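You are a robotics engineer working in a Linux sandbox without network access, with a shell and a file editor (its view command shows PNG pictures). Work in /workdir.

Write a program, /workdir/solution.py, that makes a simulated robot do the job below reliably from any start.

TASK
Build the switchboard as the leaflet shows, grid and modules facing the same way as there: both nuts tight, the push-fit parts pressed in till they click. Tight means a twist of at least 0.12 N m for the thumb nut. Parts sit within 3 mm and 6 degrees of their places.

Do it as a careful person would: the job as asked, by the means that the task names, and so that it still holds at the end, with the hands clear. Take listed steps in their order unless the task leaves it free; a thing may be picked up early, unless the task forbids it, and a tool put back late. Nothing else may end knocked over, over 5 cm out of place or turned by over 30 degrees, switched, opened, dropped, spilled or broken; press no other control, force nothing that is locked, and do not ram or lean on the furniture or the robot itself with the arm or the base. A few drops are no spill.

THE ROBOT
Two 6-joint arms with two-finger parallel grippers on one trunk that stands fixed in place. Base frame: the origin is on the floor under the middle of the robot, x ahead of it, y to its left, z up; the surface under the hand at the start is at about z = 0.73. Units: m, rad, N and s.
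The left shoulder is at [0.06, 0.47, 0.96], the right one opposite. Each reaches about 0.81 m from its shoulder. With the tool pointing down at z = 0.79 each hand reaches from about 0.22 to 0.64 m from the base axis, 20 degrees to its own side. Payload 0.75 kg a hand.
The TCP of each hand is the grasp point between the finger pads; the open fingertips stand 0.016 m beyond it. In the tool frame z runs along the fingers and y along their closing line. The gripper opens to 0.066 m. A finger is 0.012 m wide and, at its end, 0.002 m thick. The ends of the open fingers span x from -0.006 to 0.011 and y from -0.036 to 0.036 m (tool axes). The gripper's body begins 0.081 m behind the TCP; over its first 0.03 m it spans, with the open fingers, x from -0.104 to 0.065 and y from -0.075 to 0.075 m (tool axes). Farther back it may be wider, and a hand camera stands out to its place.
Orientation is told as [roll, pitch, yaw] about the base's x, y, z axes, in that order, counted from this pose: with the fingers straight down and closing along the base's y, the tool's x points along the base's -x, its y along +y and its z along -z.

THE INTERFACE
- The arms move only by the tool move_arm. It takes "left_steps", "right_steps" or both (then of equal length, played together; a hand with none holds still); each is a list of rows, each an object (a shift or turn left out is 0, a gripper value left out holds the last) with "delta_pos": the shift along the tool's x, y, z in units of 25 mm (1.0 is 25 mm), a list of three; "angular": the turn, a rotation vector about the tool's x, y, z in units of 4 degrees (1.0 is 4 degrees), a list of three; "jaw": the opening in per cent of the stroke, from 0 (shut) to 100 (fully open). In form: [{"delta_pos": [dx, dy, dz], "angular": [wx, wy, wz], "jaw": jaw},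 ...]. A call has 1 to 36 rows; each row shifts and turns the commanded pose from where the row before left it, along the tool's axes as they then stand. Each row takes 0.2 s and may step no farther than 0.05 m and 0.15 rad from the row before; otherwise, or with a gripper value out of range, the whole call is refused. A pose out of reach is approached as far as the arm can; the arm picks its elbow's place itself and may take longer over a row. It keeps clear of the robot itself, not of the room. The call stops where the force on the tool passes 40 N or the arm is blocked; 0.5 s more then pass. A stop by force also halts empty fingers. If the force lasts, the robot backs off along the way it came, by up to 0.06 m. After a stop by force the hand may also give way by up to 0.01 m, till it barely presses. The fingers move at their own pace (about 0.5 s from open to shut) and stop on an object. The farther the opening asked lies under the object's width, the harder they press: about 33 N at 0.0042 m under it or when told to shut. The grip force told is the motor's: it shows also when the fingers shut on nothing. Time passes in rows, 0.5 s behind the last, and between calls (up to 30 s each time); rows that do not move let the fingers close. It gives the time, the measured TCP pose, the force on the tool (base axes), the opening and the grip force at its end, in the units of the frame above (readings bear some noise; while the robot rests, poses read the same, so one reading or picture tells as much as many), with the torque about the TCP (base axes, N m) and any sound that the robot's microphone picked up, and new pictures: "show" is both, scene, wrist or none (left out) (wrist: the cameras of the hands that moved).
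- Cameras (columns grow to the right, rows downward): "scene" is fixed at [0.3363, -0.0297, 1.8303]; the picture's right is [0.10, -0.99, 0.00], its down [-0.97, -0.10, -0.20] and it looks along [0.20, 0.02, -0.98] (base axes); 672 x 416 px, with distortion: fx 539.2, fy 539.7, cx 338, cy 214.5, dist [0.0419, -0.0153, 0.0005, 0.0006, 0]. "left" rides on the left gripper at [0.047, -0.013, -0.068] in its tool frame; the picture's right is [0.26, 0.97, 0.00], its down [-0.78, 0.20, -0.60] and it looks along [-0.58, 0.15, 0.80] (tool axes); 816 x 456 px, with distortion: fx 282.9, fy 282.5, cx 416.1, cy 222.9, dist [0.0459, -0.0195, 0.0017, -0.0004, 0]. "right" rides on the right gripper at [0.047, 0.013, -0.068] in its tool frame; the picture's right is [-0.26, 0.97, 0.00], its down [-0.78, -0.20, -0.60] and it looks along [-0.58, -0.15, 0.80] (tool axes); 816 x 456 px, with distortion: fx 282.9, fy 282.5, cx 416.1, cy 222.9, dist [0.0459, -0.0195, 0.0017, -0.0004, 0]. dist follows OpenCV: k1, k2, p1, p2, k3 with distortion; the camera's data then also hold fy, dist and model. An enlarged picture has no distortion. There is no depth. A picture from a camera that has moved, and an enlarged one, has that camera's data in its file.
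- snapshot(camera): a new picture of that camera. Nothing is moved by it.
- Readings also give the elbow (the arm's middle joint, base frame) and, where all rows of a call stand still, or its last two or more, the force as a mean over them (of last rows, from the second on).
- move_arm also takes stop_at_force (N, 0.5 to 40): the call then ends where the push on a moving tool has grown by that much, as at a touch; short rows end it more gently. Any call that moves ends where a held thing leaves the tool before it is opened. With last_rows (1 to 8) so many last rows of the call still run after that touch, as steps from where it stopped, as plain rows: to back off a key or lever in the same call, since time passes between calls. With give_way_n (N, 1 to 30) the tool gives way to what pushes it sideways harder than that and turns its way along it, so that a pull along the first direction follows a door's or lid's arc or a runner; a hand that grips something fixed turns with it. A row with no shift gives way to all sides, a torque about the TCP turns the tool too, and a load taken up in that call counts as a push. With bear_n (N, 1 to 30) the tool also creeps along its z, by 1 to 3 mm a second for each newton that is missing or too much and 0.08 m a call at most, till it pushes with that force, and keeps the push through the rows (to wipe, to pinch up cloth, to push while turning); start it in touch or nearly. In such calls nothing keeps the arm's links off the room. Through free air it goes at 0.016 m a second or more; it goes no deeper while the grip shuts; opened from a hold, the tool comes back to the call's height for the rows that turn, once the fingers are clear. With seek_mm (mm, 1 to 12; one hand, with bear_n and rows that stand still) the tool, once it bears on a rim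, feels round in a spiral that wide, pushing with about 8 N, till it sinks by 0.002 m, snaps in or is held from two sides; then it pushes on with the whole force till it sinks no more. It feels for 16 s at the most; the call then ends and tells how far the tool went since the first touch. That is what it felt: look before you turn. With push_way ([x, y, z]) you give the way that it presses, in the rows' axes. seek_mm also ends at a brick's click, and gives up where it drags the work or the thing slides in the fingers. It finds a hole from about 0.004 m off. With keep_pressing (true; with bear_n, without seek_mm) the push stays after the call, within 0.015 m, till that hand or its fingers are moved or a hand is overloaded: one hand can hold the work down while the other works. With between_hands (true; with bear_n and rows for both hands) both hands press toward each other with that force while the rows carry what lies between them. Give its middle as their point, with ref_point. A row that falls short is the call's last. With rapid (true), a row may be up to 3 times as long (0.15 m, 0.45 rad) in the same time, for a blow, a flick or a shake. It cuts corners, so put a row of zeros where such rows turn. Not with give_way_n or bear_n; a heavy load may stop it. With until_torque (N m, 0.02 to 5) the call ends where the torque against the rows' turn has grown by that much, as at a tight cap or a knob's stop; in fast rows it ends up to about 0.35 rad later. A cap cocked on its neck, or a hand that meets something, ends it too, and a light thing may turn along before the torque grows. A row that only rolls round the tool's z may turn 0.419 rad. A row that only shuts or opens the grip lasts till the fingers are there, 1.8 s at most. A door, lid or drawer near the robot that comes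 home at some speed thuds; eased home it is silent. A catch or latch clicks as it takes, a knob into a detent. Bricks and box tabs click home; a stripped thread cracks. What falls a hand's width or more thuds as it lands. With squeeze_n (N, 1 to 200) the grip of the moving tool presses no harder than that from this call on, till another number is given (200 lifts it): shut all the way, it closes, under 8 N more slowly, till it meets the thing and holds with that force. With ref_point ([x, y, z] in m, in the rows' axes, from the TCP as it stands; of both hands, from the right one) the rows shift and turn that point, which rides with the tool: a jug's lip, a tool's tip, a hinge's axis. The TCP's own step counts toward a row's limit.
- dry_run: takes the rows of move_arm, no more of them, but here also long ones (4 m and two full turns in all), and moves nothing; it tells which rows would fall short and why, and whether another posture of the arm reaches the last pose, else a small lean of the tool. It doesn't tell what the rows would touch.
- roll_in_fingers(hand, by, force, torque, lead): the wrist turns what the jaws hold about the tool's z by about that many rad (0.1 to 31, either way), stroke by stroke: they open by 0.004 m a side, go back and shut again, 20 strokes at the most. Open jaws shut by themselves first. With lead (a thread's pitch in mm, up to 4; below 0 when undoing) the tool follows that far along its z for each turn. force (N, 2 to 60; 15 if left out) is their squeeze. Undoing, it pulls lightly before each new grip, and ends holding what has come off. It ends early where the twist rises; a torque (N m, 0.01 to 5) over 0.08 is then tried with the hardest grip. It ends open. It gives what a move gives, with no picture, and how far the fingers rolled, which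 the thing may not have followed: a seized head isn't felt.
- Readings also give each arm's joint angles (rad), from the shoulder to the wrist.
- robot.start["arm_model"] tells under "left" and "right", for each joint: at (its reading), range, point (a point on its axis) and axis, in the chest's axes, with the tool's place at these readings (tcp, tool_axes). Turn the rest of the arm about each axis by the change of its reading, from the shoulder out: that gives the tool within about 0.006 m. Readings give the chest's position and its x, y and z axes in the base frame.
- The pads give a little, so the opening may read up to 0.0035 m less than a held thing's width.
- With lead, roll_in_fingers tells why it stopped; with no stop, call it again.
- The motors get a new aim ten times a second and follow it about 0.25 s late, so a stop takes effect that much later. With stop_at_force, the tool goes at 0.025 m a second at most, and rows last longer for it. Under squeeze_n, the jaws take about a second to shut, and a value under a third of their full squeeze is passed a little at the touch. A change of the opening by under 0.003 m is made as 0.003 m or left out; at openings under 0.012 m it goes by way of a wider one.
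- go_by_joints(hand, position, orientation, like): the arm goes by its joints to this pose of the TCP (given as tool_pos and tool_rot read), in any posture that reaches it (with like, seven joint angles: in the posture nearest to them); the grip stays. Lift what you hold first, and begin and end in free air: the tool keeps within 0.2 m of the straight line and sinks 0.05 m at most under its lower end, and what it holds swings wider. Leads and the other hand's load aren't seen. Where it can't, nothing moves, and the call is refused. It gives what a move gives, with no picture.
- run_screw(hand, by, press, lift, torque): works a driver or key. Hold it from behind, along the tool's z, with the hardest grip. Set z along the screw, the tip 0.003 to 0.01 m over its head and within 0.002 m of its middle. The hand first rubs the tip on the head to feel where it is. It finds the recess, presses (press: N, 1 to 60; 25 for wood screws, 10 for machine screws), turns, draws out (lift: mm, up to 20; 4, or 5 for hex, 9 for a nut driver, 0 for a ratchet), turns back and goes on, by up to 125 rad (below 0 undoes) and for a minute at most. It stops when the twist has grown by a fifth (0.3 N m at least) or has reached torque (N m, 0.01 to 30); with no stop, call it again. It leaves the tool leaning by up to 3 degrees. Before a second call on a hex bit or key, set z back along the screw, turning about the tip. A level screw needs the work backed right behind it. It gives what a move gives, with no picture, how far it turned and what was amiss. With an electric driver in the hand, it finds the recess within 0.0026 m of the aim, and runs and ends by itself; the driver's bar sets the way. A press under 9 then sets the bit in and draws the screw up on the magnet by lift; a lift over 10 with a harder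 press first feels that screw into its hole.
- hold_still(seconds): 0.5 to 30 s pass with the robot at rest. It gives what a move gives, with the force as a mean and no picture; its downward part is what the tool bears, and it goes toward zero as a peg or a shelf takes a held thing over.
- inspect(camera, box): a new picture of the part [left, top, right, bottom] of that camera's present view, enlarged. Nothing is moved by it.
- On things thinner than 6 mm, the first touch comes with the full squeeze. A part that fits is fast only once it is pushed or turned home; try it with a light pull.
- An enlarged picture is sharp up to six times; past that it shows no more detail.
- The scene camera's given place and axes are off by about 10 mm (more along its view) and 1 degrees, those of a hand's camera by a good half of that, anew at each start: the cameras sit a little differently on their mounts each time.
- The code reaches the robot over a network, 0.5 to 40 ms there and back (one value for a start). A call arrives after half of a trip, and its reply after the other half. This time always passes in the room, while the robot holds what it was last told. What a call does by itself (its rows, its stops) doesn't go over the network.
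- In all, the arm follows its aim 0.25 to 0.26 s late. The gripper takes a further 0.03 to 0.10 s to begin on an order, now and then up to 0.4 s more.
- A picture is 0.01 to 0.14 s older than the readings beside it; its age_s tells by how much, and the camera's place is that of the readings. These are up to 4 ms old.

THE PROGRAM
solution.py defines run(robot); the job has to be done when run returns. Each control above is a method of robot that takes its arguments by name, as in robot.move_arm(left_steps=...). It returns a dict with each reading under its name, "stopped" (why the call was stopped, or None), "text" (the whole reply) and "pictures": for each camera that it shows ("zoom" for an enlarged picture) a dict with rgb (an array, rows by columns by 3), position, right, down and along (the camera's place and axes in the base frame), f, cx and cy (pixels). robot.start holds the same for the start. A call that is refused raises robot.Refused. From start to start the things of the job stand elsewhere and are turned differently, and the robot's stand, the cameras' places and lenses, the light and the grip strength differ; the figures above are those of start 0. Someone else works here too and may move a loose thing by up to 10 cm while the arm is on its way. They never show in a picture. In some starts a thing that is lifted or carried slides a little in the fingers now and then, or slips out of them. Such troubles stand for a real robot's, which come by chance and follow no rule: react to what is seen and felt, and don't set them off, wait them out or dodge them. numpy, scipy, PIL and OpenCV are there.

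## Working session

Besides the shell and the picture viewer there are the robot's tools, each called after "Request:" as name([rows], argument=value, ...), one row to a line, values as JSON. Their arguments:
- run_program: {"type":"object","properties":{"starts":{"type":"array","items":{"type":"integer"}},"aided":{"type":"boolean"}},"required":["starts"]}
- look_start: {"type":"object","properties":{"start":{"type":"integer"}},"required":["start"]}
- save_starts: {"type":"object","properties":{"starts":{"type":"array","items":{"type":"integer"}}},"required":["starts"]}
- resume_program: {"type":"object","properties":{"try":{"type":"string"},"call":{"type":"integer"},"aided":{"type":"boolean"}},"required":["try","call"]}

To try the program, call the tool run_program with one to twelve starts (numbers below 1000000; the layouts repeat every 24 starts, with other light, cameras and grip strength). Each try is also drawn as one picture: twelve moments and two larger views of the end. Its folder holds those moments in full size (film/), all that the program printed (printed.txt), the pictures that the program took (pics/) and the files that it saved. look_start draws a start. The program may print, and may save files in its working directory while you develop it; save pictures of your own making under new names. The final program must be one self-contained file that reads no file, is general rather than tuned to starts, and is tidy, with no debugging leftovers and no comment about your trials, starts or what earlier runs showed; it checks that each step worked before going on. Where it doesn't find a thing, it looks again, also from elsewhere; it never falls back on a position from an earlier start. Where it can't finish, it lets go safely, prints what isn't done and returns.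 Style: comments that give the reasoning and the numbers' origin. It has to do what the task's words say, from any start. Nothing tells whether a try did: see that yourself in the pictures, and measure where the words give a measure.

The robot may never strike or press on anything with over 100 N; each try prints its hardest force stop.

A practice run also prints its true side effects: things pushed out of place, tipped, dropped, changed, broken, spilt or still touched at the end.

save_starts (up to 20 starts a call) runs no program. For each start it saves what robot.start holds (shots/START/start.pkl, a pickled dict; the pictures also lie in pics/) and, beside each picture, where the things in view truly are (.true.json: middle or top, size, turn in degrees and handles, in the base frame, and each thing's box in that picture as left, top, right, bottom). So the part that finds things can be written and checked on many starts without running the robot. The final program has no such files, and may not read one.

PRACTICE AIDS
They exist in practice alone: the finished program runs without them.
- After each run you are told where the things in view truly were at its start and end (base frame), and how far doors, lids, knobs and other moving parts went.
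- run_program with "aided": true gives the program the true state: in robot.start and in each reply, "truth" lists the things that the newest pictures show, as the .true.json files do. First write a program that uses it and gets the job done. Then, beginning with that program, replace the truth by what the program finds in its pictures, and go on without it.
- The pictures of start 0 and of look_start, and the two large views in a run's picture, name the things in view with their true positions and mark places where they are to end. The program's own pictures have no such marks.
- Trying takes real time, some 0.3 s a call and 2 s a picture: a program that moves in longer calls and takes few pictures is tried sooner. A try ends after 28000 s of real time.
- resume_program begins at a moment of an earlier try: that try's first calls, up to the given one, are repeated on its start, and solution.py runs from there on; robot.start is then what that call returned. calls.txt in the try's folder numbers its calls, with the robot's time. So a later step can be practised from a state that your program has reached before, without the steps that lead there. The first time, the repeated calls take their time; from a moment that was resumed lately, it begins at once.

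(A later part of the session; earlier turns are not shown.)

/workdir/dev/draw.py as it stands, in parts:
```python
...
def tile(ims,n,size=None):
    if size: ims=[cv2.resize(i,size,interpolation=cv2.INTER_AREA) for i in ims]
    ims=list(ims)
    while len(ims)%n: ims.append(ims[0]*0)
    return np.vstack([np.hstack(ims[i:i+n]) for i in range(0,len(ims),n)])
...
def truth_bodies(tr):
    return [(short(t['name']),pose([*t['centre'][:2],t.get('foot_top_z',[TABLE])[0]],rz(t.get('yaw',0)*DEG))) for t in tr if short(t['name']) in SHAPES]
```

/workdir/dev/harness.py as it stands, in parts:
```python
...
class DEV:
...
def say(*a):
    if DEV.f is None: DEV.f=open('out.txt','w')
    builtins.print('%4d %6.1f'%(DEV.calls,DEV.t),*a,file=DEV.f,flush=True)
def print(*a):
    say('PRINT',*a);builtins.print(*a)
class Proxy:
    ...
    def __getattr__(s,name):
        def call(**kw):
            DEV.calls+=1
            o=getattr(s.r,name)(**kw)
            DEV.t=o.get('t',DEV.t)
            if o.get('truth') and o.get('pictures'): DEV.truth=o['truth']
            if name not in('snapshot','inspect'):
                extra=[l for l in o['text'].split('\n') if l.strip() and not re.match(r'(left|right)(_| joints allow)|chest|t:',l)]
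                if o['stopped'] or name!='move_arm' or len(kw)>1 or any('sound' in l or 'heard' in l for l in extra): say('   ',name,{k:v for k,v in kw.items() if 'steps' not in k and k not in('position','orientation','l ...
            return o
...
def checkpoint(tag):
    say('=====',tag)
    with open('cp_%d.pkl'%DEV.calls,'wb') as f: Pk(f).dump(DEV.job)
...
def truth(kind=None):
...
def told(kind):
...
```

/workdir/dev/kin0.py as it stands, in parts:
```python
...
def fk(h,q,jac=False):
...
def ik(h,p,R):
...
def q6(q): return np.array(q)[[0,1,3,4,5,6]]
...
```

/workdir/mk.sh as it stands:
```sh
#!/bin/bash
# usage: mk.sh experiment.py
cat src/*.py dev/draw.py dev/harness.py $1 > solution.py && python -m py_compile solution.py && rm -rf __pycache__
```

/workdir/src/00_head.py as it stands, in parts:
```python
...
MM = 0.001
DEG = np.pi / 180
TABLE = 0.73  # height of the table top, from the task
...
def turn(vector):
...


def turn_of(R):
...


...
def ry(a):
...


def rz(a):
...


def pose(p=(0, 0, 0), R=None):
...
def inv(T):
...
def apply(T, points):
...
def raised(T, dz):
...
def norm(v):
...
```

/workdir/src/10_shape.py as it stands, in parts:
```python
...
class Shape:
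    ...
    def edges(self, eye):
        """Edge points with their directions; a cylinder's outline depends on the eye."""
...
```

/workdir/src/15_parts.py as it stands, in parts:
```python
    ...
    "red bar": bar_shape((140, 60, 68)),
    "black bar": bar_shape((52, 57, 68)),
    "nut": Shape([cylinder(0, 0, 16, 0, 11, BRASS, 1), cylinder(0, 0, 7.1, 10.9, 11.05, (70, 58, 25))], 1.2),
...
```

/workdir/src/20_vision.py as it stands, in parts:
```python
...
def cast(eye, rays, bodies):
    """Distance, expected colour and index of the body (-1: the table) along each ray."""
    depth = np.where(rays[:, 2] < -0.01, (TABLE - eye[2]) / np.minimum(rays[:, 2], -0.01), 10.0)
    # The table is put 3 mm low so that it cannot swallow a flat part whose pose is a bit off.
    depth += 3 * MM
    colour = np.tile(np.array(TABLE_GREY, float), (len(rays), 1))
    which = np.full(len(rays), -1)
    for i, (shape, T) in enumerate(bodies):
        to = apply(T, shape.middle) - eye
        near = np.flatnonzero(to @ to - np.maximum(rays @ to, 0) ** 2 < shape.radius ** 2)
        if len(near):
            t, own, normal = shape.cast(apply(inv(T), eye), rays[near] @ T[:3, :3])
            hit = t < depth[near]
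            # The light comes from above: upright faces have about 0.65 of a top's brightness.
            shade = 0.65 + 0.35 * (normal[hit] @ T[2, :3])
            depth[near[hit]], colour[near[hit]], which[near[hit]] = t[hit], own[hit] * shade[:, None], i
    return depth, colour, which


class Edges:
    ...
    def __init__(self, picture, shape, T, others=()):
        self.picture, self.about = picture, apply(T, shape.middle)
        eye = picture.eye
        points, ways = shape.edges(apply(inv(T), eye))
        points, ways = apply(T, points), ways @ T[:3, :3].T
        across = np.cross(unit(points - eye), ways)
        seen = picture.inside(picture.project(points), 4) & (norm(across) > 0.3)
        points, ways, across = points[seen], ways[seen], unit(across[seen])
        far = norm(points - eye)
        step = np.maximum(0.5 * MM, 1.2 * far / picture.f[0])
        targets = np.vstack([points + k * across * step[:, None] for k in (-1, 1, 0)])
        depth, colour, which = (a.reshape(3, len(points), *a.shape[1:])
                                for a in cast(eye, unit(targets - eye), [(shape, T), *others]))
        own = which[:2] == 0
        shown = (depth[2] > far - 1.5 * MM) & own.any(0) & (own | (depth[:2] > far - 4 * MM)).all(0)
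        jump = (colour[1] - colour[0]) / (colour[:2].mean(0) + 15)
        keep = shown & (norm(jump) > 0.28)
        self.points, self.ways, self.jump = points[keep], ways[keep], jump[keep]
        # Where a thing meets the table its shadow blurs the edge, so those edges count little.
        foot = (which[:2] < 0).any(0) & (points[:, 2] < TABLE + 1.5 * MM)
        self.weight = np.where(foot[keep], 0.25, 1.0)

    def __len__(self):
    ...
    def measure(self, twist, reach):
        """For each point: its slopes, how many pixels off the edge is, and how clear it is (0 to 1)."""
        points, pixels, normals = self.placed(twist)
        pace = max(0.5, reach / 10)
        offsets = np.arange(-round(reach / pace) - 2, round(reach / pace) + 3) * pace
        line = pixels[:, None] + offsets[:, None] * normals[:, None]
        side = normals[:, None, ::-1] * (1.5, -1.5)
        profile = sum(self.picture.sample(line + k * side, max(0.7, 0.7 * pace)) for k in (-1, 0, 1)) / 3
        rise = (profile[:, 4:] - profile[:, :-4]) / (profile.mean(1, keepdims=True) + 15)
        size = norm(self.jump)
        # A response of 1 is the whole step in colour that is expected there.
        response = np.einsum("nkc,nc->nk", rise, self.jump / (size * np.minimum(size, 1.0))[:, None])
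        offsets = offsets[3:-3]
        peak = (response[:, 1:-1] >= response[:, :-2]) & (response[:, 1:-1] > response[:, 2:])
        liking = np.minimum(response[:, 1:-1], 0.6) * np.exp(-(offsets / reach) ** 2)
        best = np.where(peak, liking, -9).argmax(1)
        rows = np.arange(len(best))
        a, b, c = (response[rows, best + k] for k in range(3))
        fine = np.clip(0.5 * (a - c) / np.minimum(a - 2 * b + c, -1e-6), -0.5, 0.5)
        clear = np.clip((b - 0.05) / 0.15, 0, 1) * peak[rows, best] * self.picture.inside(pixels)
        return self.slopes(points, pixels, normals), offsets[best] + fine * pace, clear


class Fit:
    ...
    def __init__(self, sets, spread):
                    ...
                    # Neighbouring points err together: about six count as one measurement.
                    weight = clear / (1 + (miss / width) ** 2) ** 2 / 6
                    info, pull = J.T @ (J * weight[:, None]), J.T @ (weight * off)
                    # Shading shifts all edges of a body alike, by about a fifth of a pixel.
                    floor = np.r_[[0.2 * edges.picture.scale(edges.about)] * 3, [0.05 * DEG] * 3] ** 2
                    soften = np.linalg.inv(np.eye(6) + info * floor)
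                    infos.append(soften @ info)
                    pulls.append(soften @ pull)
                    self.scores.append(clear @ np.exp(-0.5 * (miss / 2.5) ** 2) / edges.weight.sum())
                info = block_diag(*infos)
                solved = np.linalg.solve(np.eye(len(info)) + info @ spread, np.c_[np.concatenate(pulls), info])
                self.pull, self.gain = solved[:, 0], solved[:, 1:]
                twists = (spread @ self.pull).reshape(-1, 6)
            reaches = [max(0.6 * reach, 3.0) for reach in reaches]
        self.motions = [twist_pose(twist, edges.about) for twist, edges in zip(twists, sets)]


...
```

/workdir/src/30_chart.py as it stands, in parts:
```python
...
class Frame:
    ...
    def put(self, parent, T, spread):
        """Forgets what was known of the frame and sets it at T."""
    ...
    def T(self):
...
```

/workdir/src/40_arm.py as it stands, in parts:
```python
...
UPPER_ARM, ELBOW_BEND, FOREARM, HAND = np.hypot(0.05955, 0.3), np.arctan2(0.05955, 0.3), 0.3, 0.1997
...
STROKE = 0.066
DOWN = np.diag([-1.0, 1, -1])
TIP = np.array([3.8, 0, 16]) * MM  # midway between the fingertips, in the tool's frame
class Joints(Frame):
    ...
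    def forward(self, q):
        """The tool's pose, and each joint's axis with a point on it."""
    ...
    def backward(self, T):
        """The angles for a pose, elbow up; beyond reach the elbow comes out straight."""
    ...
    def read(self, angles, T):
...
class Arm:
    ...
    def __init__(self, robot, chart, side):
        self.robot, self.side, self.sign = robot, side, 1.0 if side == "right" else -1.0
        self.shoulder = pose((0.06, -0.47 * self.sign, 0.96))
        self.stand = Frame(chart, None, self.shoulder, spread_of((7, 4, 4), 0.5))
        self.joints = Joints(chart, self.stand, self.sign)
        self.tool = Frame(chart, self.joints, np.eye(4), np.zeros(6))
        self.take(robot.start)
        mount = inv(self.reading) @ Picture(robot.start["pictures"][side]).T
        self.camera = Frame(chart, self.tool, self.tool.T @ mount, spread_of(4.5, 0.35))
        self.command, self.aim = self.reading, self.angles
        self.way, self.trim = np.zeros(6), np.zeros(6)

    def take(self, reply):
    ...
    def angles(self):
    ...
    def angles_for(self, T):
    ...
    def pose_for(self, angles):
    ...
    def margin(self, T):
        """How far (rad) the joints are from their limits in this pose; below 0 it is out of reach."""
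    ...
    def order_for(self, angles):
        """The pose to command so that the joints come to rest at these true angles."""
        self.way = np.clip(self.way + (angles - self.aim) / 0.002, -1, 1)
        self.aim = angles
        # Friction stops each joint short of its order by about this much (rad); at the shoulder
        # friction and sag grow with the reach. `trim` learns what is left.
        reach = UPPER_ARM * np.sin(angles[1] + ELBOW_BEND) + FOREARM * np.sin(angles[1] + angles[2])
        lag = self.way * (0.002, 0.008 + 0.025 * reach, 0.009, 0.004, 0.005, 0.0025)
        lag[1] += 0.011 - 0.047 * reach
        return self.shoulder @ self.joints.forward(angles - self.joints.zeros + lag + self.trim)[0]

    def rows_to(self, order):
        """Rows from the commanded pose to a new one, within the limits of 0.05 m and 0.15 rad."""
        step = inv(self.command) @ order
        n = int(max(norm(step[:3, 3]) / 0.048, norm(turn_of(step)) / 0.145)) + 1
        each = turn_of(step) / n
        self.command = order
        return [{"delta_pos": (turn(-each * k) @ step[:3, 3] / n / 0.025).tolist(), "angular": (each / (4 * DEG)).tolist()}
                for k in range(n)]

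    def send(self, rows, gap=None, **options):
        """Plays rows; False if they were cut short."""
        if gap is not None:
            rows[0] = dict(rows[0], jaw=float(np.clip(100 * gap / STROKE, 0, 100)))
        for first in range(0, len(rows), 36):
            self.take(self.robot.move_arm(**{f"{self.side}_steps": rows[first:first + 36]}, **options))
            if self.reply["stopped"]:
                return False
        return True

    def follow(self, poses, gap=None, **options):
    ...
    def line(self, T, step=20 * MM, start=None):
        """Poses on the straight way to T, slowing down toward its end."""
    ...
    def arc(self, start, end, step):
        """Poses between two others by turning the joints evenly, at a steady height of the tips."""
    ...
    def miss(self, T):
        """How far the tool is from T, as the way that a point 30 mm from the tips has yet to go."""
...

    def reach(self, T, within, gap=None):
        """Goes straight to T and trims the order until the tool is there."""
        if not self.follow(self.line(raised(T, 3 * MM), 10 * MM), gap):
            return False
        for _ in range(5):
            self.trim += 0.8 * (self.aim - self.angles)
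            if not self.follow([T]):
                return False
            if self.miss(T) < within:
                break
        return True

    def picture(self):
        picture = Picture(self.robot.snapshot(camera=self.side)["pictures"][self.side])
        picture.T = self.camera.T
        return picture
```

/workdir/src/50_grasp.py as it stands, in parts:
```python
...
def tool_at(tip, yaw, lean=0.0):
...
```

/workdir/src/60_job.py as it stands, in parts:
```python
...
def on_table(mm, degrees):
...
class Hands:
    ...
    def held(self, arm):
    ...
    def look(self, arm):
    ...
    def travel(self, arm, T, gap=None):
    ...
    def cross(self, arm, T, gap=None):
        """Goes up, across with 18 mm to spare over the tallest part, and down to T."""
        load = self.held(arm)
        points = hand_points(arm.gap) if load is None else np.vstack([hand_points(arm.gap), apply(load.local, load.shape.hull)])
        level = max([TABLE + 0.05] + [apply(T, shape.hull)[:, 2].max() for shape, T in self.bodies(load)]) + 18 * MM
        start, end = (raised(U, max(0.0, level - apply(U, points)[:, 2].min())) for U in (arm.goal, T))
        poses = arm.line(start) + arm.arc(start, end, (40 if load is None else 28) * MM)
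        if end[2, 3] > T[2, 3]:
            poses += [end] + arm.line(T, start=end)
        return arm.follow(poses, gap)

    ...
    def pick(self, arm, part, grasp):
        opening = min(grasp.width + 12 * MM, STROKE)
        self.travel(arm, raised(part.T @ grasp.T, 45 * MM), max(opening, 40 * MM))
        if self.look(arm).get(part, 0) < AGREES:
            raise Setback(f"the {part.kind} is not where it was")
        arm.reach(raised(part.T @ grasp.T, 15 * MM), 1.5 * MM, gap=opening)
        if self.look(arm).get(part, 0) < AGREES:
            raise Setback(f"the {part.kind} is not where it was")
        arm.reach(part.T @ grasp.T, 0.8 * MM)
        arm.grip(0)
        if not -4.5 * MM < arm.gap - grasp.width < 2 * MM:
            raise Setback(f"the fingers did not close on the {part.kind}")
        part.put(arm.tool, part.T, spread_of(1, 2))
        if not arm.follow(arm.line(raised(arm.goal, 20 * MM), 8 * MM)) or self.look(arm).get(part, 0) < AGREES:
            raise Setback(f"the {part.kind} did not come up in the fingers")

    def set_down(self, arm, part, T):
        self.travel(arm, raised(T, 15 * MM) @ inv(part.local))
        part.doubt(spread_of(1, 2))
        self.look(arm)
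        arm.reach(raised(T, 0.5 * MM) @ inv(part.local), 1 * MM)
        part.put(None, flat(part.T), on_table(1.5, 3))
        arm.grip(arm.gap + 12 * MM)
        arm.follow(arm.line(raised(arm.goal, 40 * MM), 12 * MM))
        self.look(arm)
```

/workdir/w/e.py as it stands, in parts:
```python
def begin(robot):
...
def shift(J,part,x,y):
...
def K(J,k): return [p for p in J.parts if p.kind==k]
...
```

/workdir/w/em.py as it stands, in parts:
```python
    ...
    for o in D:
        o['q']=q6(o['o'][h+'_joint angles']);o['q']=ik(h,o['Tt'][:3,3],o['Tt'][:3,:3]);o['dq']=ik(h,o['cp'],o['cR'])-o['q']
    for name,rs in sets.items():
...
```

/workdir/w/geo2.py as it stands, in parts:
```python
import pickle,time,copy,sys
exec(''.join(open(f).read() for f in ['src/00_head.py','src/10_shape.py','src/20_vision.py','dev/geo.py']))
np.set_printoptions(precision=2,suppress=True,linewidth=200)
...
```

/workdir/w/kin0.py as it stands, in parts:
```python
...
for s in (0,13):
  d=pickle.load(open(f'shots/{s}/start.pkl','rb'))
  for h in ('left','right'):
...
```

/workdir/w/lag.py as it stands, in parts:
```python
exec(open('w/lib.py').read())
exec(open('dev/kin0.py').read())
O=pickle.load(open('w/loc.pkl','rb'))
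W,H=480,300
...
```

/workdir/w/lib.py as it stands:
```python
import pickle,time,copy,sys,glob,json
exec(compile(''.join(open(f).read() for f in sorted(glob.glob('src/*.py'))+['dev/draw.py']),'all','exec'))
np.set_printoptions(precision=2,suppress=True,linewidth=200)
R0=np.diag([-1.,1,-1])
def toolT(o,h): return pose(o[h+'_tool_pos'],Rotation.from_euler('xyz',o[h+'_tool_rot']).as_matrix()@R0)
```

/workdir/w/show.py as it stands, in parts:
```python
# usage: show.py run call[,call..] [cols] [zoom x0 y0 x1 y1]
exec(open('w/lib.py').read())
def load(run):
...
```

View /workdir/w/a.png

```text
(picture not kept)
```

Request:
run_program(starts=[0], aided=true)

```text
start 0: the program ran to its end; ended at 13 s after 174 calls; force stops 0; side effects: none; picture: runs/012_start0/film.png
truly, at the start (base frame, m): switchboard case middle [0.618, -0.027, 0.755], turned -86.0 degrees; module grid middle [0.72, 0.209, 0.737], turned -91.0 degrees; red terminal bar middle [0.621, 0.185, 0.738], turned -91.0 degrees; black terminal bar middle [0.507, -0.08, 0.738], turned -78.0 degrees; thumb nut middle [0.452, -0.103, 0.735], turned -54.0 degrees; thumb nut middle [0.414, -0.075, 0.735], turned -117.0 degrees; pilot module middle [0.586, -0.262, 0.746], turned -91.0 degrees; switch module middle [0.495, 0.268, 0.747], turned -85.0 degrees; switch module middle [0.601, 0.3, 0.747], turned -117.0 degrees; fan regulator middle [0.57, -0.196, 0.749], turned -95.0 degrees; fuse module middle [0.575, -0.311, 0.746], turned -105.0 degrees; switch module middle [0.575, 0.25, 0.747], turned -89.0 degrees; outlet module middle [0.412, 0.257, 0.745], turned -94.0 degrees; outlet module middle [0.497, 0.189, 0.745], turned -114.0 degrees; switch module middle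 [0.496, 0.121, 0.747], turned -99.0 degrees; regulator knob middle [0.357, -0.144, 0.737], turned -107.0 degrees
truly, at the end (base frame, m): switchboard case middle [0.618, -0.027, 0.755], turned -86.0 degrees; module grid middle [0.72, 0.209, 0.737], turned -91.0 degrees; red terminal bar middle [0.621, 0.185, 0.738], turned -91.0 degrees; black terminal bar middle [0.507, -0.08, 0.738], turned -78.0 degrees; thumb nut middle [0.452, -0.103, 0.735], turned -54.0 degrees; thumb nut middle [0.414, -0.075, 0.735], turned -117.0 degrees; pilot module middle [0.586, -0.262, 0.746], turned -91.0 degrees; switch module middle [0.495, 0.268, 0.747], turned -85.0 degrees; switch module middle [0.601, 0.3, 0.747], turned -117.0 degrees; fan regulator middle [0.57, -0.196, 0.749], turned -95.0 degrees; fuse module middle [0.575, -0.311, 0.746], turned -105.0 degrees; switch module middle [0.575, 0.25, 0.747], turned -89.0 degrees; outlet module middle [0.412, 0.257, 0.745], turned -94.0 degrees; outlet module middle [0.497, 0.189, 0.745], turned -114.0 degrees; switch module middle [0.496, 0.121, 0.747], turned -99.0 degrees; regulator knob middle [0.357, -0.144, 0.737], turned -107.0 degrees
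```

```bash
cd /workdir && cut -c12-420 runs/012_start0/out.txt | tail -n +4
```

```text
 {'stopped': None, 'text': 'every row is in reach', 'every row is in reach': '', 'truth': [{'name': 'switchboard case', 'centre': [0.618, -0.027, 0.755], 'size': [0.204, 0.152, 0.051], 'yaw': -86.0, 'tilt': 0, 'foot_top_z': [0.73, 0.781]}, {'name': 'module grid', 'centre': [0.72, 0.209, 0.737], 'size': [0.194, 0.142, 0.014], 'yaw': -91.0, 'tilt': 0, 'foot_top_z': [0.73, 0.744]}, {'name': 'red terminal bar'
 {'stopped': None, 'text': 'every row is in reach', 'every row is in reach': '', 'truth': [{'name': 'switchboard case', 'centre': [0.618, -0.027, 0.755], 'size': [0.204, 0.152, 0.051], 'yaw': -86.0, 'tilt': 0, 'foot_top_z': [0.73, 0.781]}, {'name': 'module grid', 'centre': [0.72, 0.209, 0.737], 'size': [0.194, 0.142, 0.014], 'yaw': -91.0, 'tilt': 0, 'foot_top_z': [0.73, 0.744]}, {'name': 'red terminal bar'
 {'stopped': None, 'text': 'every row is in reach', 'every row is in reach': '', 'truth': [{'name': 'switchboard case', 'centre': [0.618, -0.027, 0.755], 'size': [0.204, 0.152, 0.051], 'yaw': -86.0, 'tilt': 0, 'foot_top_z': [0.73, 0.781]}, {'name': 'module grid', 'centre': [0.72, 0.209, 0.737], 'size': [0.194, 0.142, 0.014], 'yaw': -91.0, 'tilt': 0, 'foot_top_z': [0.73, 0.744]}, {'name': 'red terminal bar'
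 90 0 0.003
 0.32 [0, 0, 0, 0, 0, 0, 0]
 0.28 [0, 0, 0, 0, 0, 0, 0]
 0.24 [1, 1, 1, 1, 1, 1, 1]
 0.2 [2, 1, 1, 1, 1, 1, 1]
 90 0 0.05
 0.32 [0, 0, 0, 0, 0, 0, 0]
 0.28 [0, 0, 0, 0, 0, 0, 0]
 0.24 [0, 0, 0, 0, 0, 0, 0]
 0.2 [1, 1, 1, 1, 1, 1, 1]
 90 -24 0.003
 0.32 [0, 0, 0, 0, 0, 0, 0]
 0.28 [0, 0, 0, 0, 0, 0, 0]
 0.24 [1, 1, 1, 1, 1, 1, 1]
 0.2 [1, 1, 1, 1, 1, 1, 2]
 90 -24 0.05
 0.32 [0, 0, 0, 0, 0, 0, 0]
 0.28 [0, 0, 0, 0, 0, 0, 0]
 0.24 [0, 0, 0, 0, 0, 0, 0]
 0.2 [1, 1, 1, 1, 1, 1, 1]
 -90 0 0.003
 0.32 [3, 3, 3, 3, 3, 3, 3]
 0.28 [3, 3, 3, 3, 3, 3, 3]
 0.24 [4, 4, 4, 4, 4, 4, 4]
 0.2 [2, 1, 4, 4, 4, 4, 4]
 -90 0 0.05
 0.32 [3, 3, 3, 3, 3, 3, 3]
 0.28 [3, 3, 3, 3, 3, 3, 3]
 0.24 [3, 3, 3, 3, 3, 3, 3]
 0.2 [4, 4, 4, 4, 4, 4, 4]
 (0, 'every row is in reach')
 (1, "right hand would fall short: row 1 (row 1: the arm would meet the robot's body; short by 0.02 m and 0.0 rad; no clear posture reaches the last pose from here; it does with the tool turned by [0.192, 0.192, 0.0] rad about the base axes)")
 (2, "right hand would fall short: row 1 (row 1: the arm would meet the robot's body; short by 0.033 m and 0.0 rad; no clear posture reaches the last pose from here)")
 (3, 'right hand would fall short: row 1 (row 1: joint 6 at its end (1 is at the shoulder); short by 0.038 m and 0.576 rad; another posture of the arm reaches the last pose)')
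 (4, 'right hand would fall short: row 1 (row 1: joint 6 at its end (1 is at the shoulder); short by 0.034 m and 0.436 rad; no clear posture reaches the last pose from here; it does with the tool turned by [0.192, 0.192, 0.0] rad about the base axes)')
 ===== end
 real 18 s, cpu 1 s
```

```bash
cd /workdir && cat > w/ikb.py <<'EOF'
exec(open('w/lib.py').read())
exec(open('dev/kin0.py').read())
from scipy.optimize import least_squares
O=pickle.load(open('w/loc.pkl','rb'))
D=[];prev=None
for o in O:
    h=o['h'];q=ik(h,o['Tt'][:3,3],o['Tt'][:3,:3])
    pts=[prev or (o['cp'],o['cR'])]+([(o['cp']+[0,0,.04],o['cR'])] if o['tag']=='down' else [])+[(o['cp'],o['cR'])]
    prev=pts[-1];path=[]
    for (p0,R0_),(p1,R1) in zip(pts,pts[1:]):
        for s in np.linspace(0,1,7): path.append(ik(h,p0+s*(p1-p0),R0_@turn(s*turn_of(R0_.T@R1))))
    if any(p is None for p in path): continue
    path=np.array(path)
    if np.abs(np.diff(path,axis=0)).max()>1: continue
    D.append((o['s'],h,q,path,np.array([np.linalg.inv(fk(h,c,True)[2]) for c in path])))
G=[(0,'left'),(0,'right'),(8,'left'),(8,'right')]
def res(x):
    out=[]
    for s,h,q,path,Ji in D:
        g=G.index((s,h));q0=x[14+6*g:20+6*g]
        W=np.r_[[x[0]*1e-4]*3,[x[1]*1e-3]*3]
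        cs=path+np.einsum('kij,j,klj,kl->ki',Ji,W,Ji,q0-path)
        r=.3059*np.sin(q[1]+.196)+.3*np.sin(q[1]+q[2])
        half=np.abs(x[2:8]+np.r_[0,x[8]*r,0,0,0,0])*1e-3;mid=np.r_[0,x[9]+x[10]*r,x[11],0,x[12],x[13]]*1e-3
        p=cs[0]
        for c in cs: p=np.clip(p,c-mid-half,c-mid+half)
        out.append(q-p)
    return np.array(out)*1e3
x0=np.r_[3,3,2,8,9,4,5,2.5,25,11,-47,0,0,0,np.tile([.9,.3,1.2,0,1.5,.9],4)]
r=least_squares(lambda x:np.r_[res(x).ravel(),(x-x0)[14:]],x0,loss='soft_l1',f_scale=2)
print(r.x[:14]);print(r.x[14:].reshape(4,6));e=res(r.x);print(len(e),e.std(0),np.median(abs(e),0)*1.48)
for s,h in G: print(q6(pickle.load(open(f'shots/{s}/start.pkl','rb'))[h+'_joint angles']))
for g in G: print(e[[d[:2]==g for d in D]].mean(0))
EOF
OMP_NUM_THREADS=1 python w/ikb.py
```

```text
[ -0.09   0.5    2.     2.82  10.26   3.14   5.35   2.3   37.89  20.85 -63.43  -4.65   5.31  -0.87]
[[ -9.45   1.03 -10.46   5.95   0.79   0.16]
 [  0.21   0.46   5.18   1.63   9.71   0.05]
 [ -7.91  -2.3   -1.07   1.95   4.79   0.89]
 [  9.68   0.67   0.29   1.53   4.86  -1.46]]
94 [2.14 4.86 6.16 5.36 5.46 5.16] [2.32 3.59 5.16 6.2  5.95 4.16]
[1.07 0.46 0.87 0.   1.83 1.07]
[0.72 0.17 1.55 0.   1.43 0.72]
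[0.9  0.29 1.3  0.   1.56 0.9 ]
[0.69 0.06 1.43 0.   1.66 0.69]
[ 2.25 -0.89  0.12  2.82 -0.61  0.86]
[ 0.09 -0.26 -0.26  1.13  1.59 -1.3 ]
[ 1.02 -0.33 -1.19  2.4  -0.55 -0.02]
[ 0.9   2.14  0.73 -0.59  0.79  1.61]
```

```bash
cd /workdir && python - <<'EOF'
s=open('w/ikb.py').read()
s=s.replace("cs=path+np.einsum('kij,j,klj,kl->ki',Ji,W,Ji,q0-path)","cs=path+np.einsum('kij,j,klj,kl->ki',Ji,W,Ji,(q0-path)*np.r_[1,x[38:43]])")
s=s.replace("x0=np.r_[3,3,","x0=np.r_[3,70,").replace("np.tile([.9,.3,1.2,0,1.5,.9],4)]","np.concatenate([q6(pickle.load(open(f'shots/{s}/start.pkl','rb'))[h+'_joint angles']) for s,h in G]),.3,.1,0,0,0]")
s=s.replace("r.x[14:].reshape(4,6))","r.x[14:38].reshape(4,6),r.x[38:]*100)")
open('w/ikb.py','w').write(s)
EOF
OMP_NUM_THREADS=1 python w/ikb.py
```

```text
[ -0.44   2.14   1.91   2.33  10.1    2.96   5.09   2.36  39.    19.79 -61.35  -4.92   3.89  -0.55]
[[-7.1   1.    1.49  0.1   1.66  1.01]
 [ 1.05  2.45 -1.31  0.54  3.97  0.6 ]
 [-0.19 -0.12  1.23  0.73  2.42  0.76]
 [ 3.13  1.2   0.08  0.55  2.81  0.75]] [ 382.96 -275.24  107.08  121.17   -1.42]
94 [1.97 4.7  5.95 5.41 5.36 5.04] [2.15 3.16 5.46 5.63 5.24 3.97]
[1.07 0.46 0.87 0.   1.83 1.07]
[0.72 0.17 1.55 0.   1.43 0.72]
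[0.9  0.29 1.3  0.   1.56 0.9 ]
[0.69 0.06 1.43 0.   1.66 0.69]
[ 1.54 -0.73 -0.46  1.67 -0.76  0.85]
[ 0.2   0.36  0.37  1.12  0.55 -0.94]
[ 1.33 -1.2  -1.09  1.51  0.05  1.37]
[0.85 2.1  0.72 0.27 1.26 0.49]
```

```bash
cd /workdir && python - <<'EOF'
s=open('w/ikb.py').read()
s=s[:s.index('def res(x)')]+'''
PP=[np.array([fk(h,c)[0] for c in path])-[.4,0,.9] for s,h,q,path,Ji in D]
def res(x):
    out=[]
    for (s,h,q,path,Ji),pp in zip(D,PP):
        g=G.index((s,h));tw=x[14+6*g:20+6*g]*1e-3
        e=np.c_[tw[:3]+np.cross(tw[3:],pp),np.tile(tw[3:],(len(pp),1))]
        cs=path+np.einsum('kij,kj->ki',Ji,e)
        r=.3059*np.sin(q[1]+.196)+.3*np.sin(q[1]+q[2]);s3=np.sin(q[1]+q[2])
        half=np.abs(x[2:8]+np.r_[0,x[8]*r,x[0]*s3,0,0,0])*1e-3;mid=np.r_[0,x[9]+x[10]*r,x[11]+x[1]*s3,0,x[12]+x[13]*np.sin(q[1]+q[2]+q[4]),0]*1e-3
        p=cs[0]
        for c in cs: p=np.clip(p,c-mid-half,c-mid+half)
        out.append(q-p)
    return np.array(out)*1e3
x0=np.r_[0,0,2,8,9,4,5,2.5,25,11,-47,0,0,0,np.zeros(24)]
r=least_squares(lambda x:np.r_[res(x).ravel(),(x-x0)[14:]*.1],x0,loss='soft_l1',f_scale=2)
print(r.x[:14]);print(r.x[14:].reshape(4,6));e=res(r.x);print(len(e),e.std(0),np.median(abs(e),0)*1.48)
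c=np.array([fk(d[1],d[2],True)[2]@v for d,v in zip(D,e)]);print(c.std(0),np.median(abs(c),0)*1.48)
'''
open('w/ikb.py','w').write(s)
EOF
OMP_NUM_THREADS=1 python w/ikb.py
```

```text
[ 11.8   -9.01   2.15   3.25  -0.02   1.73   5.35   2.66  36.51   3.83 -64.07   2.54   1.26  -7.88]
[[  0.7   -2.34  12.15 -18.52  -8.28   0.38]
 [  1.29   1.25  10.04  11.67 -11.73  -0.28]
 [  1.46  -2.25  11.94 -18.71 -14.5   -0.08]
 [  1.21   1.3   10.08  11.71 -15.51   1.82]]
94 [1.72 5.97 6.27 2.47 5.4  4.22] [2.12 3.03 4.18 2.42 5.43 4.07]
[0.83 0.89 3.04 4.68 4.47 3.01] [0.85 0.85 1.26 2.39 3.05 3.28]
```

```bash
cd /workdir && cat dev/e1.py - > w/e.py <<'EOF'
def jump(a,q):
    T=a.shoulder@a.joints.forward(q)[0]
    a.take(a.robot.r.go_by_joints(hand=a.side,position=T[:3,3].tolist(),orientation=Rotation.from_matrix(T[:3,:3]@DOWN).as_euler('xyz').tolist(),like=np.insert(q,2,0).tolist()))
    a.command=T
def main(robot):
    J=DEV.job=Hands(robot);rng=np.random.default_rng(1);out=[]
    def Q(a,T): return a.joints.backward(inv(a.shoulder)@T)
    def rec(tag,a,path): out.append(dict(tag=tag,h=a.side,path=np.array(path),q=Q(a,a.reading),qr=a.joints.angles,t=a.reply['t'],F=a.force))
    def mv(a,qs):
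        rows=[r for q in qs for r in a.rows_to(a.shoulder@a.joints.forward(q)[0])]
        for i in range(0,len(rows),36): a.take(robot.r.move_arm(**{a.side+'_steps':rows[i:i+36]}))
    for a in J.arms:
        jump(a,Q(a,tool_at((0.35, -0.53 * a.sign, TABLE + 0.13), 0)));say(a.reply['t'],a.reply['text'][:200])
    for a in J.arms:
        q0=Q(a,tool_at((.33,-.02*a.sign,TABLE+.1),1.57*a.sign))
        jump(a,q0);rec('init',a,[q0]);say(a.reply['t'])
        sd=np.array([4,25,12,6,7,5])*1e-3
        for i in range(25):
            q=q0+sd*rng.normal(size=6);jump(a,q);rec('jump',a,[q])
        say(a.reply['t'])
        for i in range(25):
            q=q0+sd*rng.normal(size=6);mv(a,[q]);rec('row',a,[q])
        for k in range(3):
            s=rng.choice([-1,1],6);s[1]=1
            q=q0-2*sd*s;mv(a,[q]);rec('row',a,[q])
            q=q0+sd*s;mv(a,[q]);rec('row',a,[q])
            for i in range(5):
                q=q+s*rng.uniform(0,3e-3,6);mv(a,[q]);rec('creep',a,[q])
        say(a.reply['t']);n=0
        while n<12:
            T=tool_at((rng.uniform(.3,.62),-a.sign*rng.uniform(-.06,.35),TABLE+.075),a.sign*rng.choice([1.57,1.57,0,-1.57])+rng.normal()*.2,rng.uniform(-.1,.4))
            if a.margin(T)<.05: continue
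            n+=1;U=raised(T,.05)
            for poses in (a.arc(a.command,U,.035),a.line(raised(T,.01),.015,U),a.line(T,.005,raised(T,.01)),a.line(raised(T,.03),.01,T)):
                qs=[Q(a,X) for X in poses];mv(a,qs);rec('pose',a,qs)
        jump(a,Q(a,tool_at((0.35, -0.53 * a.sign, TABLE + 0.13), 0)))
    pickle.dump(out,open('ctl.pkl','wb'))
EOF
./mk.sh w/e.py
cat > w/ctl.py <<'EOF'
exec(open('w/lib.py').read())
exec(open('dev/kin0.py').read())
from scipy.optimize import least_squares
S=[]
for f in sorted(glob.glob('runs/013_*/ctl.pkl')):
    O=pickle.load(open(f,'rb'))
    for h in('left','right'): S.append([o for o in O if o['h']==h])
def feats(h,q):
    p,R,J=fk(h,q,True);w=p-R[:,2]*.1997
    com=w+R@[-.015,0,.08];Jc=J[:3]+np.cross(J[3:].T,com-p).T
    Jw=J[:3]+np.cross(J[3:].T,w-p).T
    g=-Jc[2];g[1]+=-.5*Jw[2,1]+.5*.3059*np.sin(q[1]+.196)*2;g[2]+=-.5*Jw[2,2]
    return g
for s in S:
    for o in s: o['g']=np.array([feats(o['h'],c) for c in o['path']])
def res(x,s):
    out=[];p=s[0]['q']
    for o in s[1:]:
        for c,g in zip(o['path'],o['g']):
            half=(x[:6]+x[6:12]*abs(g))*1e-3;mid=(x[12:18]-x[18:24]*g)*1e-3
            p=np.clip(p,c-mid-half,c-mid+half)
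        out.append(o['q']-p);p=o['q']
    return np.array(out)*1e3
x0=np.r_[2,5,5,3,4,2.5, 0,15,10,20,20,0, np.zeros(6), 0,25,15,50,50,0]
if __name__=='__main__':
  for ss in [[s] for s in S]+[S]:
    r=least_squares(lambda x:np.r_[np.concatenate([res(x,s).ravel() for s in ss]),(x-x0)*np.r_[[.1]*6,[.03]*6,[3]*6,[.02]*6]],x0,loss='soft_l1',f_scale=2)
    print(np.round(r.x,1))
  e=np.vstack([res(r.x,s) for s in S]);O=[o for s in S for o in s[1:]]
  c=np.array([fk(o['h'],o['q'],True)[2]@v for o,v in zip(O,e)])
  for tag in('jump','row','creep','pose'):
    m=np.array([o['tag']==tag for o in O]);print(tag,e[m].std(0),c[m].std(0))
  for k in range(4): print(k,e[m][k::4].mean(0),e[m][k::4].std(0),c[m][k::4].mean(0),c[m][k::4].std(0))
EOF
```

```text
(no output)
```

Request:
run_program(starts=[0,8], aided=true)

```text
start 0: the program ran to its end; ended at 291 s after 244 calls; force stops 0; side effects: none; picture: runs/013_start0/film.png
truly, at the start (base frame, m): switchboard case middle [0.618, -0.027, 0.755], turned -86.0 degrees; module grid middle [0.72, 0.209, 0.737], turned -91.0 degrees; red terminal bar middle [0.621, 0.185, 0.738], turned -91.0 degrees; black terminal bar middle [0.507, -0.08, 0.738], turned -78.0 degrees; thumb nut middle [0.452, -0.103, 0.735], turned -54.0 degrees; thumb nut middle [0.414, -0.075, 0.735], turned -117.0 degrees; pilot module middle [0.586, -0.262, 0.746], turned -91.0 degrees; switch module middle [0.495, 0.268, 0.747], turned -85.0 degrees; switch module middle [0.601, 0.3, 0.747], turned -117.0 degrees; fan regulator middle [0.57, -0.196, 0.749], turned -95.0 degrees; fuse module middle [0.575, -0.311, 0.746], turned -105.0 degrees; switch module middle [0.575, 0.25, 0.747], turned -89.0 degrees; outlet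 module middle [0.412, 0.257, 0.745], turned -94.0 degrees; outlet module middle [0.497, 0.189, 0.745], turned -114.0 degrees; switch module middle [0.496, 0.121, 0.747], turned -99.0 degrees; regulator knob middle [0.357, -0.144, 0.737], turned -107.0 degrees
truly, at the end (base frame, m): switchboard case middle [0.618, -0.027, 0.755], turned -86.0 degrees; module grid middle [0.72, 0.209, 0.737], turned -91.0 degrees; red terminal bar middle [0.621, 0.185, 0.738], turned -91.0 degrees; black terminal bar middle [0.507, -0.08, 0.738], turned -78.0 degrees; thumb nut middle [0.452, -0.103, 0.735], turned -54.0 degrees; thumb nut middle [0.414, -0.075, 0.735], turned -117.0 degrees; pilot module middle [0.586, -0.262, 0.746], turned -91.0 degrees; switch module middle [0.495, 0.268, 0.747], turned -85.0 degrees; switch module middle [0.601, 0.3, 0.747], turned -117.0 degrees; fan regulator middle [0.57, -0.196, 0.749], turned -95.0 degrees; fuse module middle [0.575, -0.311, 0.746], turned -105.0 degrees; switch module middle [0.575, 0.25, 0.747], turned -89.0 degrees; outlet module middle [0.412, 0.257, 0.745], turned -94.0 degrees; outlet module middle [0.497, 0.189, 0.745], turned -114.0 degrees; switch module middle [0.496, 0.121, 0.747], turned -99.0 degrees; regulator knob middle [0.357, -0.144, 0.737], turned -107.0 degrees

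start 8: the program ran to its end; ended at 290 s after 244 calls; force stops 0; side effects: none; picture: runs/013_start8/film.png
truly, at the start (base frame, m): switchboard case middle [0.635, -0.024, 0.755], turned -88.0 degrees; module grid middle [0.711, 0.201, 0.737], turned -93.0 degrees; red terminal bar middle [0.497, 0.119, 0.738], turned -78.0 degrees; black terminal bar middle [0.469, 0.04, 0.738], turned -94.0 degrees; thumb nut middle [0.508, -0.02, 0.735], turned -51.0 degrees; thumb nut middle [0.408, -0.165, 0.735], turned -59.0 degrees; pilot module middle [0.554, -0.248, 0.746], turned -76.0 degrees; switch module middle [0.67, 0.356, 0.747], turned -112.0 degrees; switch module middle [0.47, 0.249, 0.747], turned -94.0 degrees; fan regulator middle [0.554, -0.187, 0.749], turned -74.0 degrees; fuse module middle [0.519, -0.334, 0.746], turned -87.0 degrees; switch module middle [0.561, 0.204, 0.747], turned -75.0 degrees; outlet module middle [0.494, 0.313, 0.745], turned -75.0 degrees; outlet module middle [0.366, 0.116, 0.745], turned -80.0 degrees; switch module middle [0.564, 0.132, 0.747], turned -76.0 degrees; regulator knob middle [0.396, -0.229, 0.737], turned -98.0 degrees
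truly, at the end (base frame, m): switchboard case middle [0.635, -0.024, 0.755], turned -88.0 degrees; module grid middle [0.711, 0.201, 0.737], turned -93.0 degrees; red terminal bar middle [0.497, 0.119, 0.738], turned -78.0 degrees; black terminal bar middle [0.469, 0.04, 0.738], turned -94.0 degrees; thumb nut middle [0.508, -0.02, 0.735], turned -51.0 degrees; thumb nut middle [0.408, -0.165, 0.735], turned -59.0 degrees; pilot module middle [0.554, -0.248, 0.746], turned -76.0 degrees; switch module middle [0.67, 0.356, 0.747], turned -112.0 degrees; switch module middle [0.47, 0.249, 0.747], turned -94.0 degrees; fan regulator middle [0.554, -0.187, 0.749], turned -74.0 degrees; fuse module middle [0.519, -0.334, 0.746], turned -87.0 degrees; switch module middle [0.561, 0.204, 0.747], turned -75.0 degrees; outlet module middle [0.494, 0.313, 0.745], turned -75.0 degrees; outlet module middle [0.366, 0.116, 0.745], turned -80.0 degrees; switch module middle [0.564, 0.132, 0.747], turned -76.0 degrees; regulator knob middle [0.396, -0.229, 0.737], turned -98.0 degrees
```

```bash
cd /workdir && grep -v "^left\|^right" runs/013_start0/out.txt | cut -c1-200; OMP_NUM_THREADS=1 python w/ctl.py
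```

```text
   0    0.0 2.3 t: 2.3
   0    0.0 4.0 t: 4.0
   0    0.0 6.1
   0    0.0 24.8
   0    0.0 59.3
   0    0.0 147.4
   0    0.0 166.3
   0    0.0 200.9
   0    0.0 ===== end
   0    0.0 real 139 s, cpu 1 s
[  2.9   0.4   4.8   3.3   4.8   3.7   0.   22.3  10.6  -1.1 -14.1  -0.7  -0.4  -0.2   0.1   0.2   2.6   0.3   0.   25.4  23.3 106.4 117.6  -1.9]
[  2.4   3.    4.5   2.9   5.1   3.7  -0.   18.4   6.5 -29.9 -39.8  -0.    0.1  -0.1   0.1   0.1  -1.8  -0.    0.   25.5  13.2  75.2 -52.6  -3.8]
[  3.2  -0.6  -0.4   4.    5.7   3.5   0.   23.7  26.4 -83.3 -33.4   0.2  -0.4   0.1   0.1   0.1   4.4   0.1  -0.   24.7  27.9  81.8 275.4  -4.3]
[   2.4   11.5    4.2    2.6    3.5    4.2   -0.    11.3    8.8   -0.9  -18.5   -1.8    0.     0.2    0.     0.4   -1.6   -0.6   -0.    26.1   14.8   43.2 -107.7   -8. ]
[   2.7    3.9    4.     3.8    4.5    3.7    0.    18.4   10.3 -117.   -37.2   -3.4   -0.2    0.2   -0.1    0.2    0.1   -0.     0.    25.6   18.2   89.1  -24.8  -19.4]
jump [0.85 1.58 2.92 1.77 3.32 2.08] [0.51 0.68 0.9  2.98 2.25 1.9 ]
row [1.3  2.43 4.21 1.84 3.94 2.38] [0.68 0.87 1.12 3.38 2.21 2.26]
creep [0.92 1.87 2.87 1.37 3.04 1.85] [0.53 0.67 0.91 3.16 2.18 1.55]
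pose [1.01 3.26 6.73 2.04 5.83 2.71] [0.64 0.63 1.29 2.5  2.61 2.28]
0 [-0.28 -0.7   2.31 -0.26 -0.9  -0.24] [1.44 3.71 8.26 2.57 6.69 3.1 ] [-0.21  0.11 -0.32 -0.79  0.68 -0.4 ] [0.82 0.8  1.12 2.73 2.49 2.93]
1 [ 0.17 -0.55  1.52 -0.69 -0.47  0.16] [1.13 3.47 6.65 2.06 5.78 2.83] [-0.26  0.01 -0.2  -0.54  0.18 -1.02] [0.53 0.53 0.78 2.43 2.35 2.05]
2 [ 0.04  0.11  1.04 -0.27 -0.43 -0.28] [0.5  2.91 5.25 1.54 5.24 2.23] [-0.2   0.01 -0.39 -1.1   0.5  -0.59] [0.57 0.55 0.8  2.67 2.82 1.94]
3 [-0.1  -0.2   1.55 -0.17 -1.17 -0.12] [0.57 2.79 6.36 1.83 5.47 2.56] [-0.16  0.36 -0.37  0.08  0.25 -0.1 ] [0.6  0.56 2.03 1.94 2.74 1.95]
```

```bash
cd /workdir && python - <<'EOF'
s=open('src/20_vision.py').read()
s=s.replace('''    """Distance, expected colour and index of the body (-1: the table) along each ray."""''','''    """Distance, paint, brightness and index of the body (-1: the table) along each ray."""''')
s=s.replace('''    which = np.full(len(rays), -1)
''','''    light, which = np.ones(len(rays)), np.full(len(rays), -1)
''')
s=s.replace('''            shade = 0.65 + 0.35 * (normal[hit] @ T[2, :3])
            depth[near[hit]], colour[near[hit]], which[near[hit]] = t[hit], own[hit] * shade[:, None], i
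    return depth, colour, which''','''            light[near[hit]] = 0.65 + 0.35 * (normal[hit] @ T[2, :3])
            depth[near[hit]], colour[near[hit]], which[near[hit]] = t[hit], own[hit], i
    return depth, colour, light, which


def contrast(a, b):
    return (b - a) / ((a + b) / 2 + 15)''')
s=s.replace('''        depth, colour, which = (a.reshape(3, len(points), *a.shape[1:])
                                for a in''','''        depth, paint, light, which = (a.reshape(3, len(points), *a.shape[1:])
                                      for a in''')
s=s.replace('''        jump = (colour[1] - colour[0]) / (colour[:2].mean(0) + 15)
''','''        jump = contrast(*(paint * light[..., None])[:2])
''')
s=s.replace('''        self.weight = np.where(foot[keep], 0.25, 1.0)
''','''        # Two faces of one paint differ by the light alone: in a shadow hardly, or the other way round.
        self.crease = norm(contrast(*paint[:2]))[keep] < 0.28
        self.weight = np.where(foot[keep], 0.25, np.where(self.crease, 0.6, 1.0))
''')
s=s.replace('''        offsets = offsets[3:-3]
''','''        response = np.where(self.crease[:, None], np.maximum(response, -0.6 * response), response)
        offsets = offsets[3:-3]
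''')
s=s.replace('''                    self.scores.append(clear @ np.exp(-0.5 * (miss / 2.5) ** 2) / edges.weight.sum())
''','''                    due = np.where(edges.crease, np.maximum(clear, 0.3 * edges.weight), edges.weight)
                    self.scores.append(clear @ np.exp(-0.5 * (miss / 2.5) ** 2) / due.sum())
''')
open('src/20_vision.py','w').write(s)

s=open('src/40_arm.py').read()
a=s.index("        # Friction stops each joint short");b=s.index("        return self.shoulder @ self.joints.forward(angles - self.joints.zeros + lag")
s=s[:a]+'''        # Fitted to readings (mrad): shoulder and elbow sag under the arm's weight, and friction,
        # which grows with that load, stops each joint short on the side that it comes from.
        upper, fore = np.sin(angles[1] + ELBOW_BEND), np.sin(angles[1] + angles[2])
        sag = np.array([0, 19.6 * upper + 11.5 * fore, 8.2 * fore, 0, 0, 0])
        friction = np.array([2.7, 3.9 + 14.1 * upper + 8.3 * fore, 4 + 4.6 * fore, 3.2, 4.2, 3.7])
        return angles - self.joints.zeros + (self.way * friction - sag) / 1000 + self.trim

    def regain(self):
        """Rows add to the commanded pose, which is unknown at the start and after a stop: sets it anew."""
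        self.aim, self.way, self.trim = self.angles, np.zeros(6), np.zeros(6)
        order = self.order_for(self.aim)
        self.command = self.shoulder @ self.joints.forward(order)[0]
        turned = Rotation.from_matrix(self.command[:3, :3] @ DOWN).as_euler("xyz")
        self.take(self.robot.go_by_joints(hand=self.side, position=self.command[:3, 3].tolist(),
                                          orientation=turned.tolist(), like=np.insert(order, 2, 0).tolist()))
'''+s[s.index("\n",b)+1:]
s=s.replace('"""The pose to command so that the joints come to rest at these true angles."""','"""The angles to command so that the joints come to rest at these true ones."""')
s=s.replace('''        """Rows from the commanded pose to a new one, within the limits of 0.05 m and 0.15 rad."""
        step = inv(self.command) @ order
''','''        """Rows from the commanded pose to that of new angles, within the limits of 0.05 m and 0.15 rad."""
        before, self.command = self.command, self.shoulder @ self.joints.forward(order)[0]
        step = inv(before) @ self.command
''').replace("        self.command = order\n","")
s=s.replace('''        self.command, self.aim = self.reading, self.angles
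        self.way, self.trim = np.zeros(6), np.zeros(6)
''','''        self.regain()
''')
s=s.replace('''            if self.reply["stopped"]:
                return False''','''            if self.reply["stopped"]:
                self.regain()
                return False''')
a=s.index("    def reach(self");b=s.index("    def picture(self")
s=s[:a]+'''    def landing(self, T):
        """The last 5 mm down to T, with every joint turning so that its friction is on a known side."""
        end = self.angles_for(T)
        run = end - self.angles_for(raised(T, 5 * MM))
        run = np.where(np.abs(run) > 0.003, run, np.where(run < -0.001, -0.003, 0.003))
        return [self.pose_for(end - share * run) for share in (1, 1, 0.5, 0.2, 0)]

    def reach(self, T, within, gap=None):
        """Comes down to T, and does so again with a trimmed order while it misses."""
        for _ in range(4):
            landing = self.landing(T)
            if not self.follow(self.line(landing[0], 12 * MM) + landing[1:], gap):
                return False
            if self.miss(T) < within:
                break
            self.trim = np.clip(self.trim + 0.8 * (self.aim - self.angles), -0.02, 0.02)
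        return self.miss(T) < within + 2 * MM

'''+s[b:]
open('src/40_arm.py','w').write(s)
s=open('src/60_job.py').read()
s=s.replace("        load = self.held(arm)\n","        load, arm.trim = self.held(arm), np.zeros(6)\n")
s=s.replace("arm.reach(part.T @ grasp.T, 0.8 * MM)","arm.reach(part.T @ grasp.T, 1.3 * MM)").replace("15 * MM), 1.5 * MM, gap=opening)","15 * MM), 2.5 * MM, gap=opening)").replace("inv(part.local), 1 * MM)","inv(part.local), 2 * MM)")
open('src/60_job.py','w').write(s)
EOF
sed -i "s/or name!='move_arm' or/or name not in('move_arm','go_by_joints') or extra or name=='move_arm' and/" dev/harness.py
cat dev/e1.py - > w/e.py <<'EOF'
def main(robot):
    J=begin(robot)
    shift(J,K(J,'black bar')[0],.31,-.30)
    shift(J,K(J,'nut')[0],.31,-.2)
    shift(J,K(J,'nut')[1],.38,-.2)
    shift(J,K(J,'knob')[0],.40,-.3)
    shift(J,K(J,'switch')[3],.33,.2)
    checkpoint('drag')
    case=K(J,'case')[0];a=J.arms[1]
    def hook(tip):
        for lean in range(0,45,2):
            d=tip-a.shoulder[:3,3];az=np.arctan2(d[1],d[0])
            R=rz(az)@ry(-lean*DEG)@DOWN;T=pose(tip-R@TIP,R)
            if a.margin(T)>.1: return T
    tip=apply(case.T,[0,-.054,.022])
    J.travel(a,raised(hook(tip),.05),0);J.look(a)
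    a.reach(hook(tip),.003)
    end=np.array([.31-.066+.004,0,tip[2]+.004])
    a.follow([hook(p) for p in np.linspace(tip,end,34)]);J.look(a);told('case')
    a.follow(a.line(raised(a.goal,.07)))
    truth('case')
    case.put(None,[T for k,T in truth_bodies(DEV.truth) if k=='case'][0],on_table(2,1))
    J.travel(a,tool_at((.31,-.03,TABLE+.1),1.57),STROKE);J.look(a)
EOF
./mk.sh w/e.py
```

```text
(no output)
```

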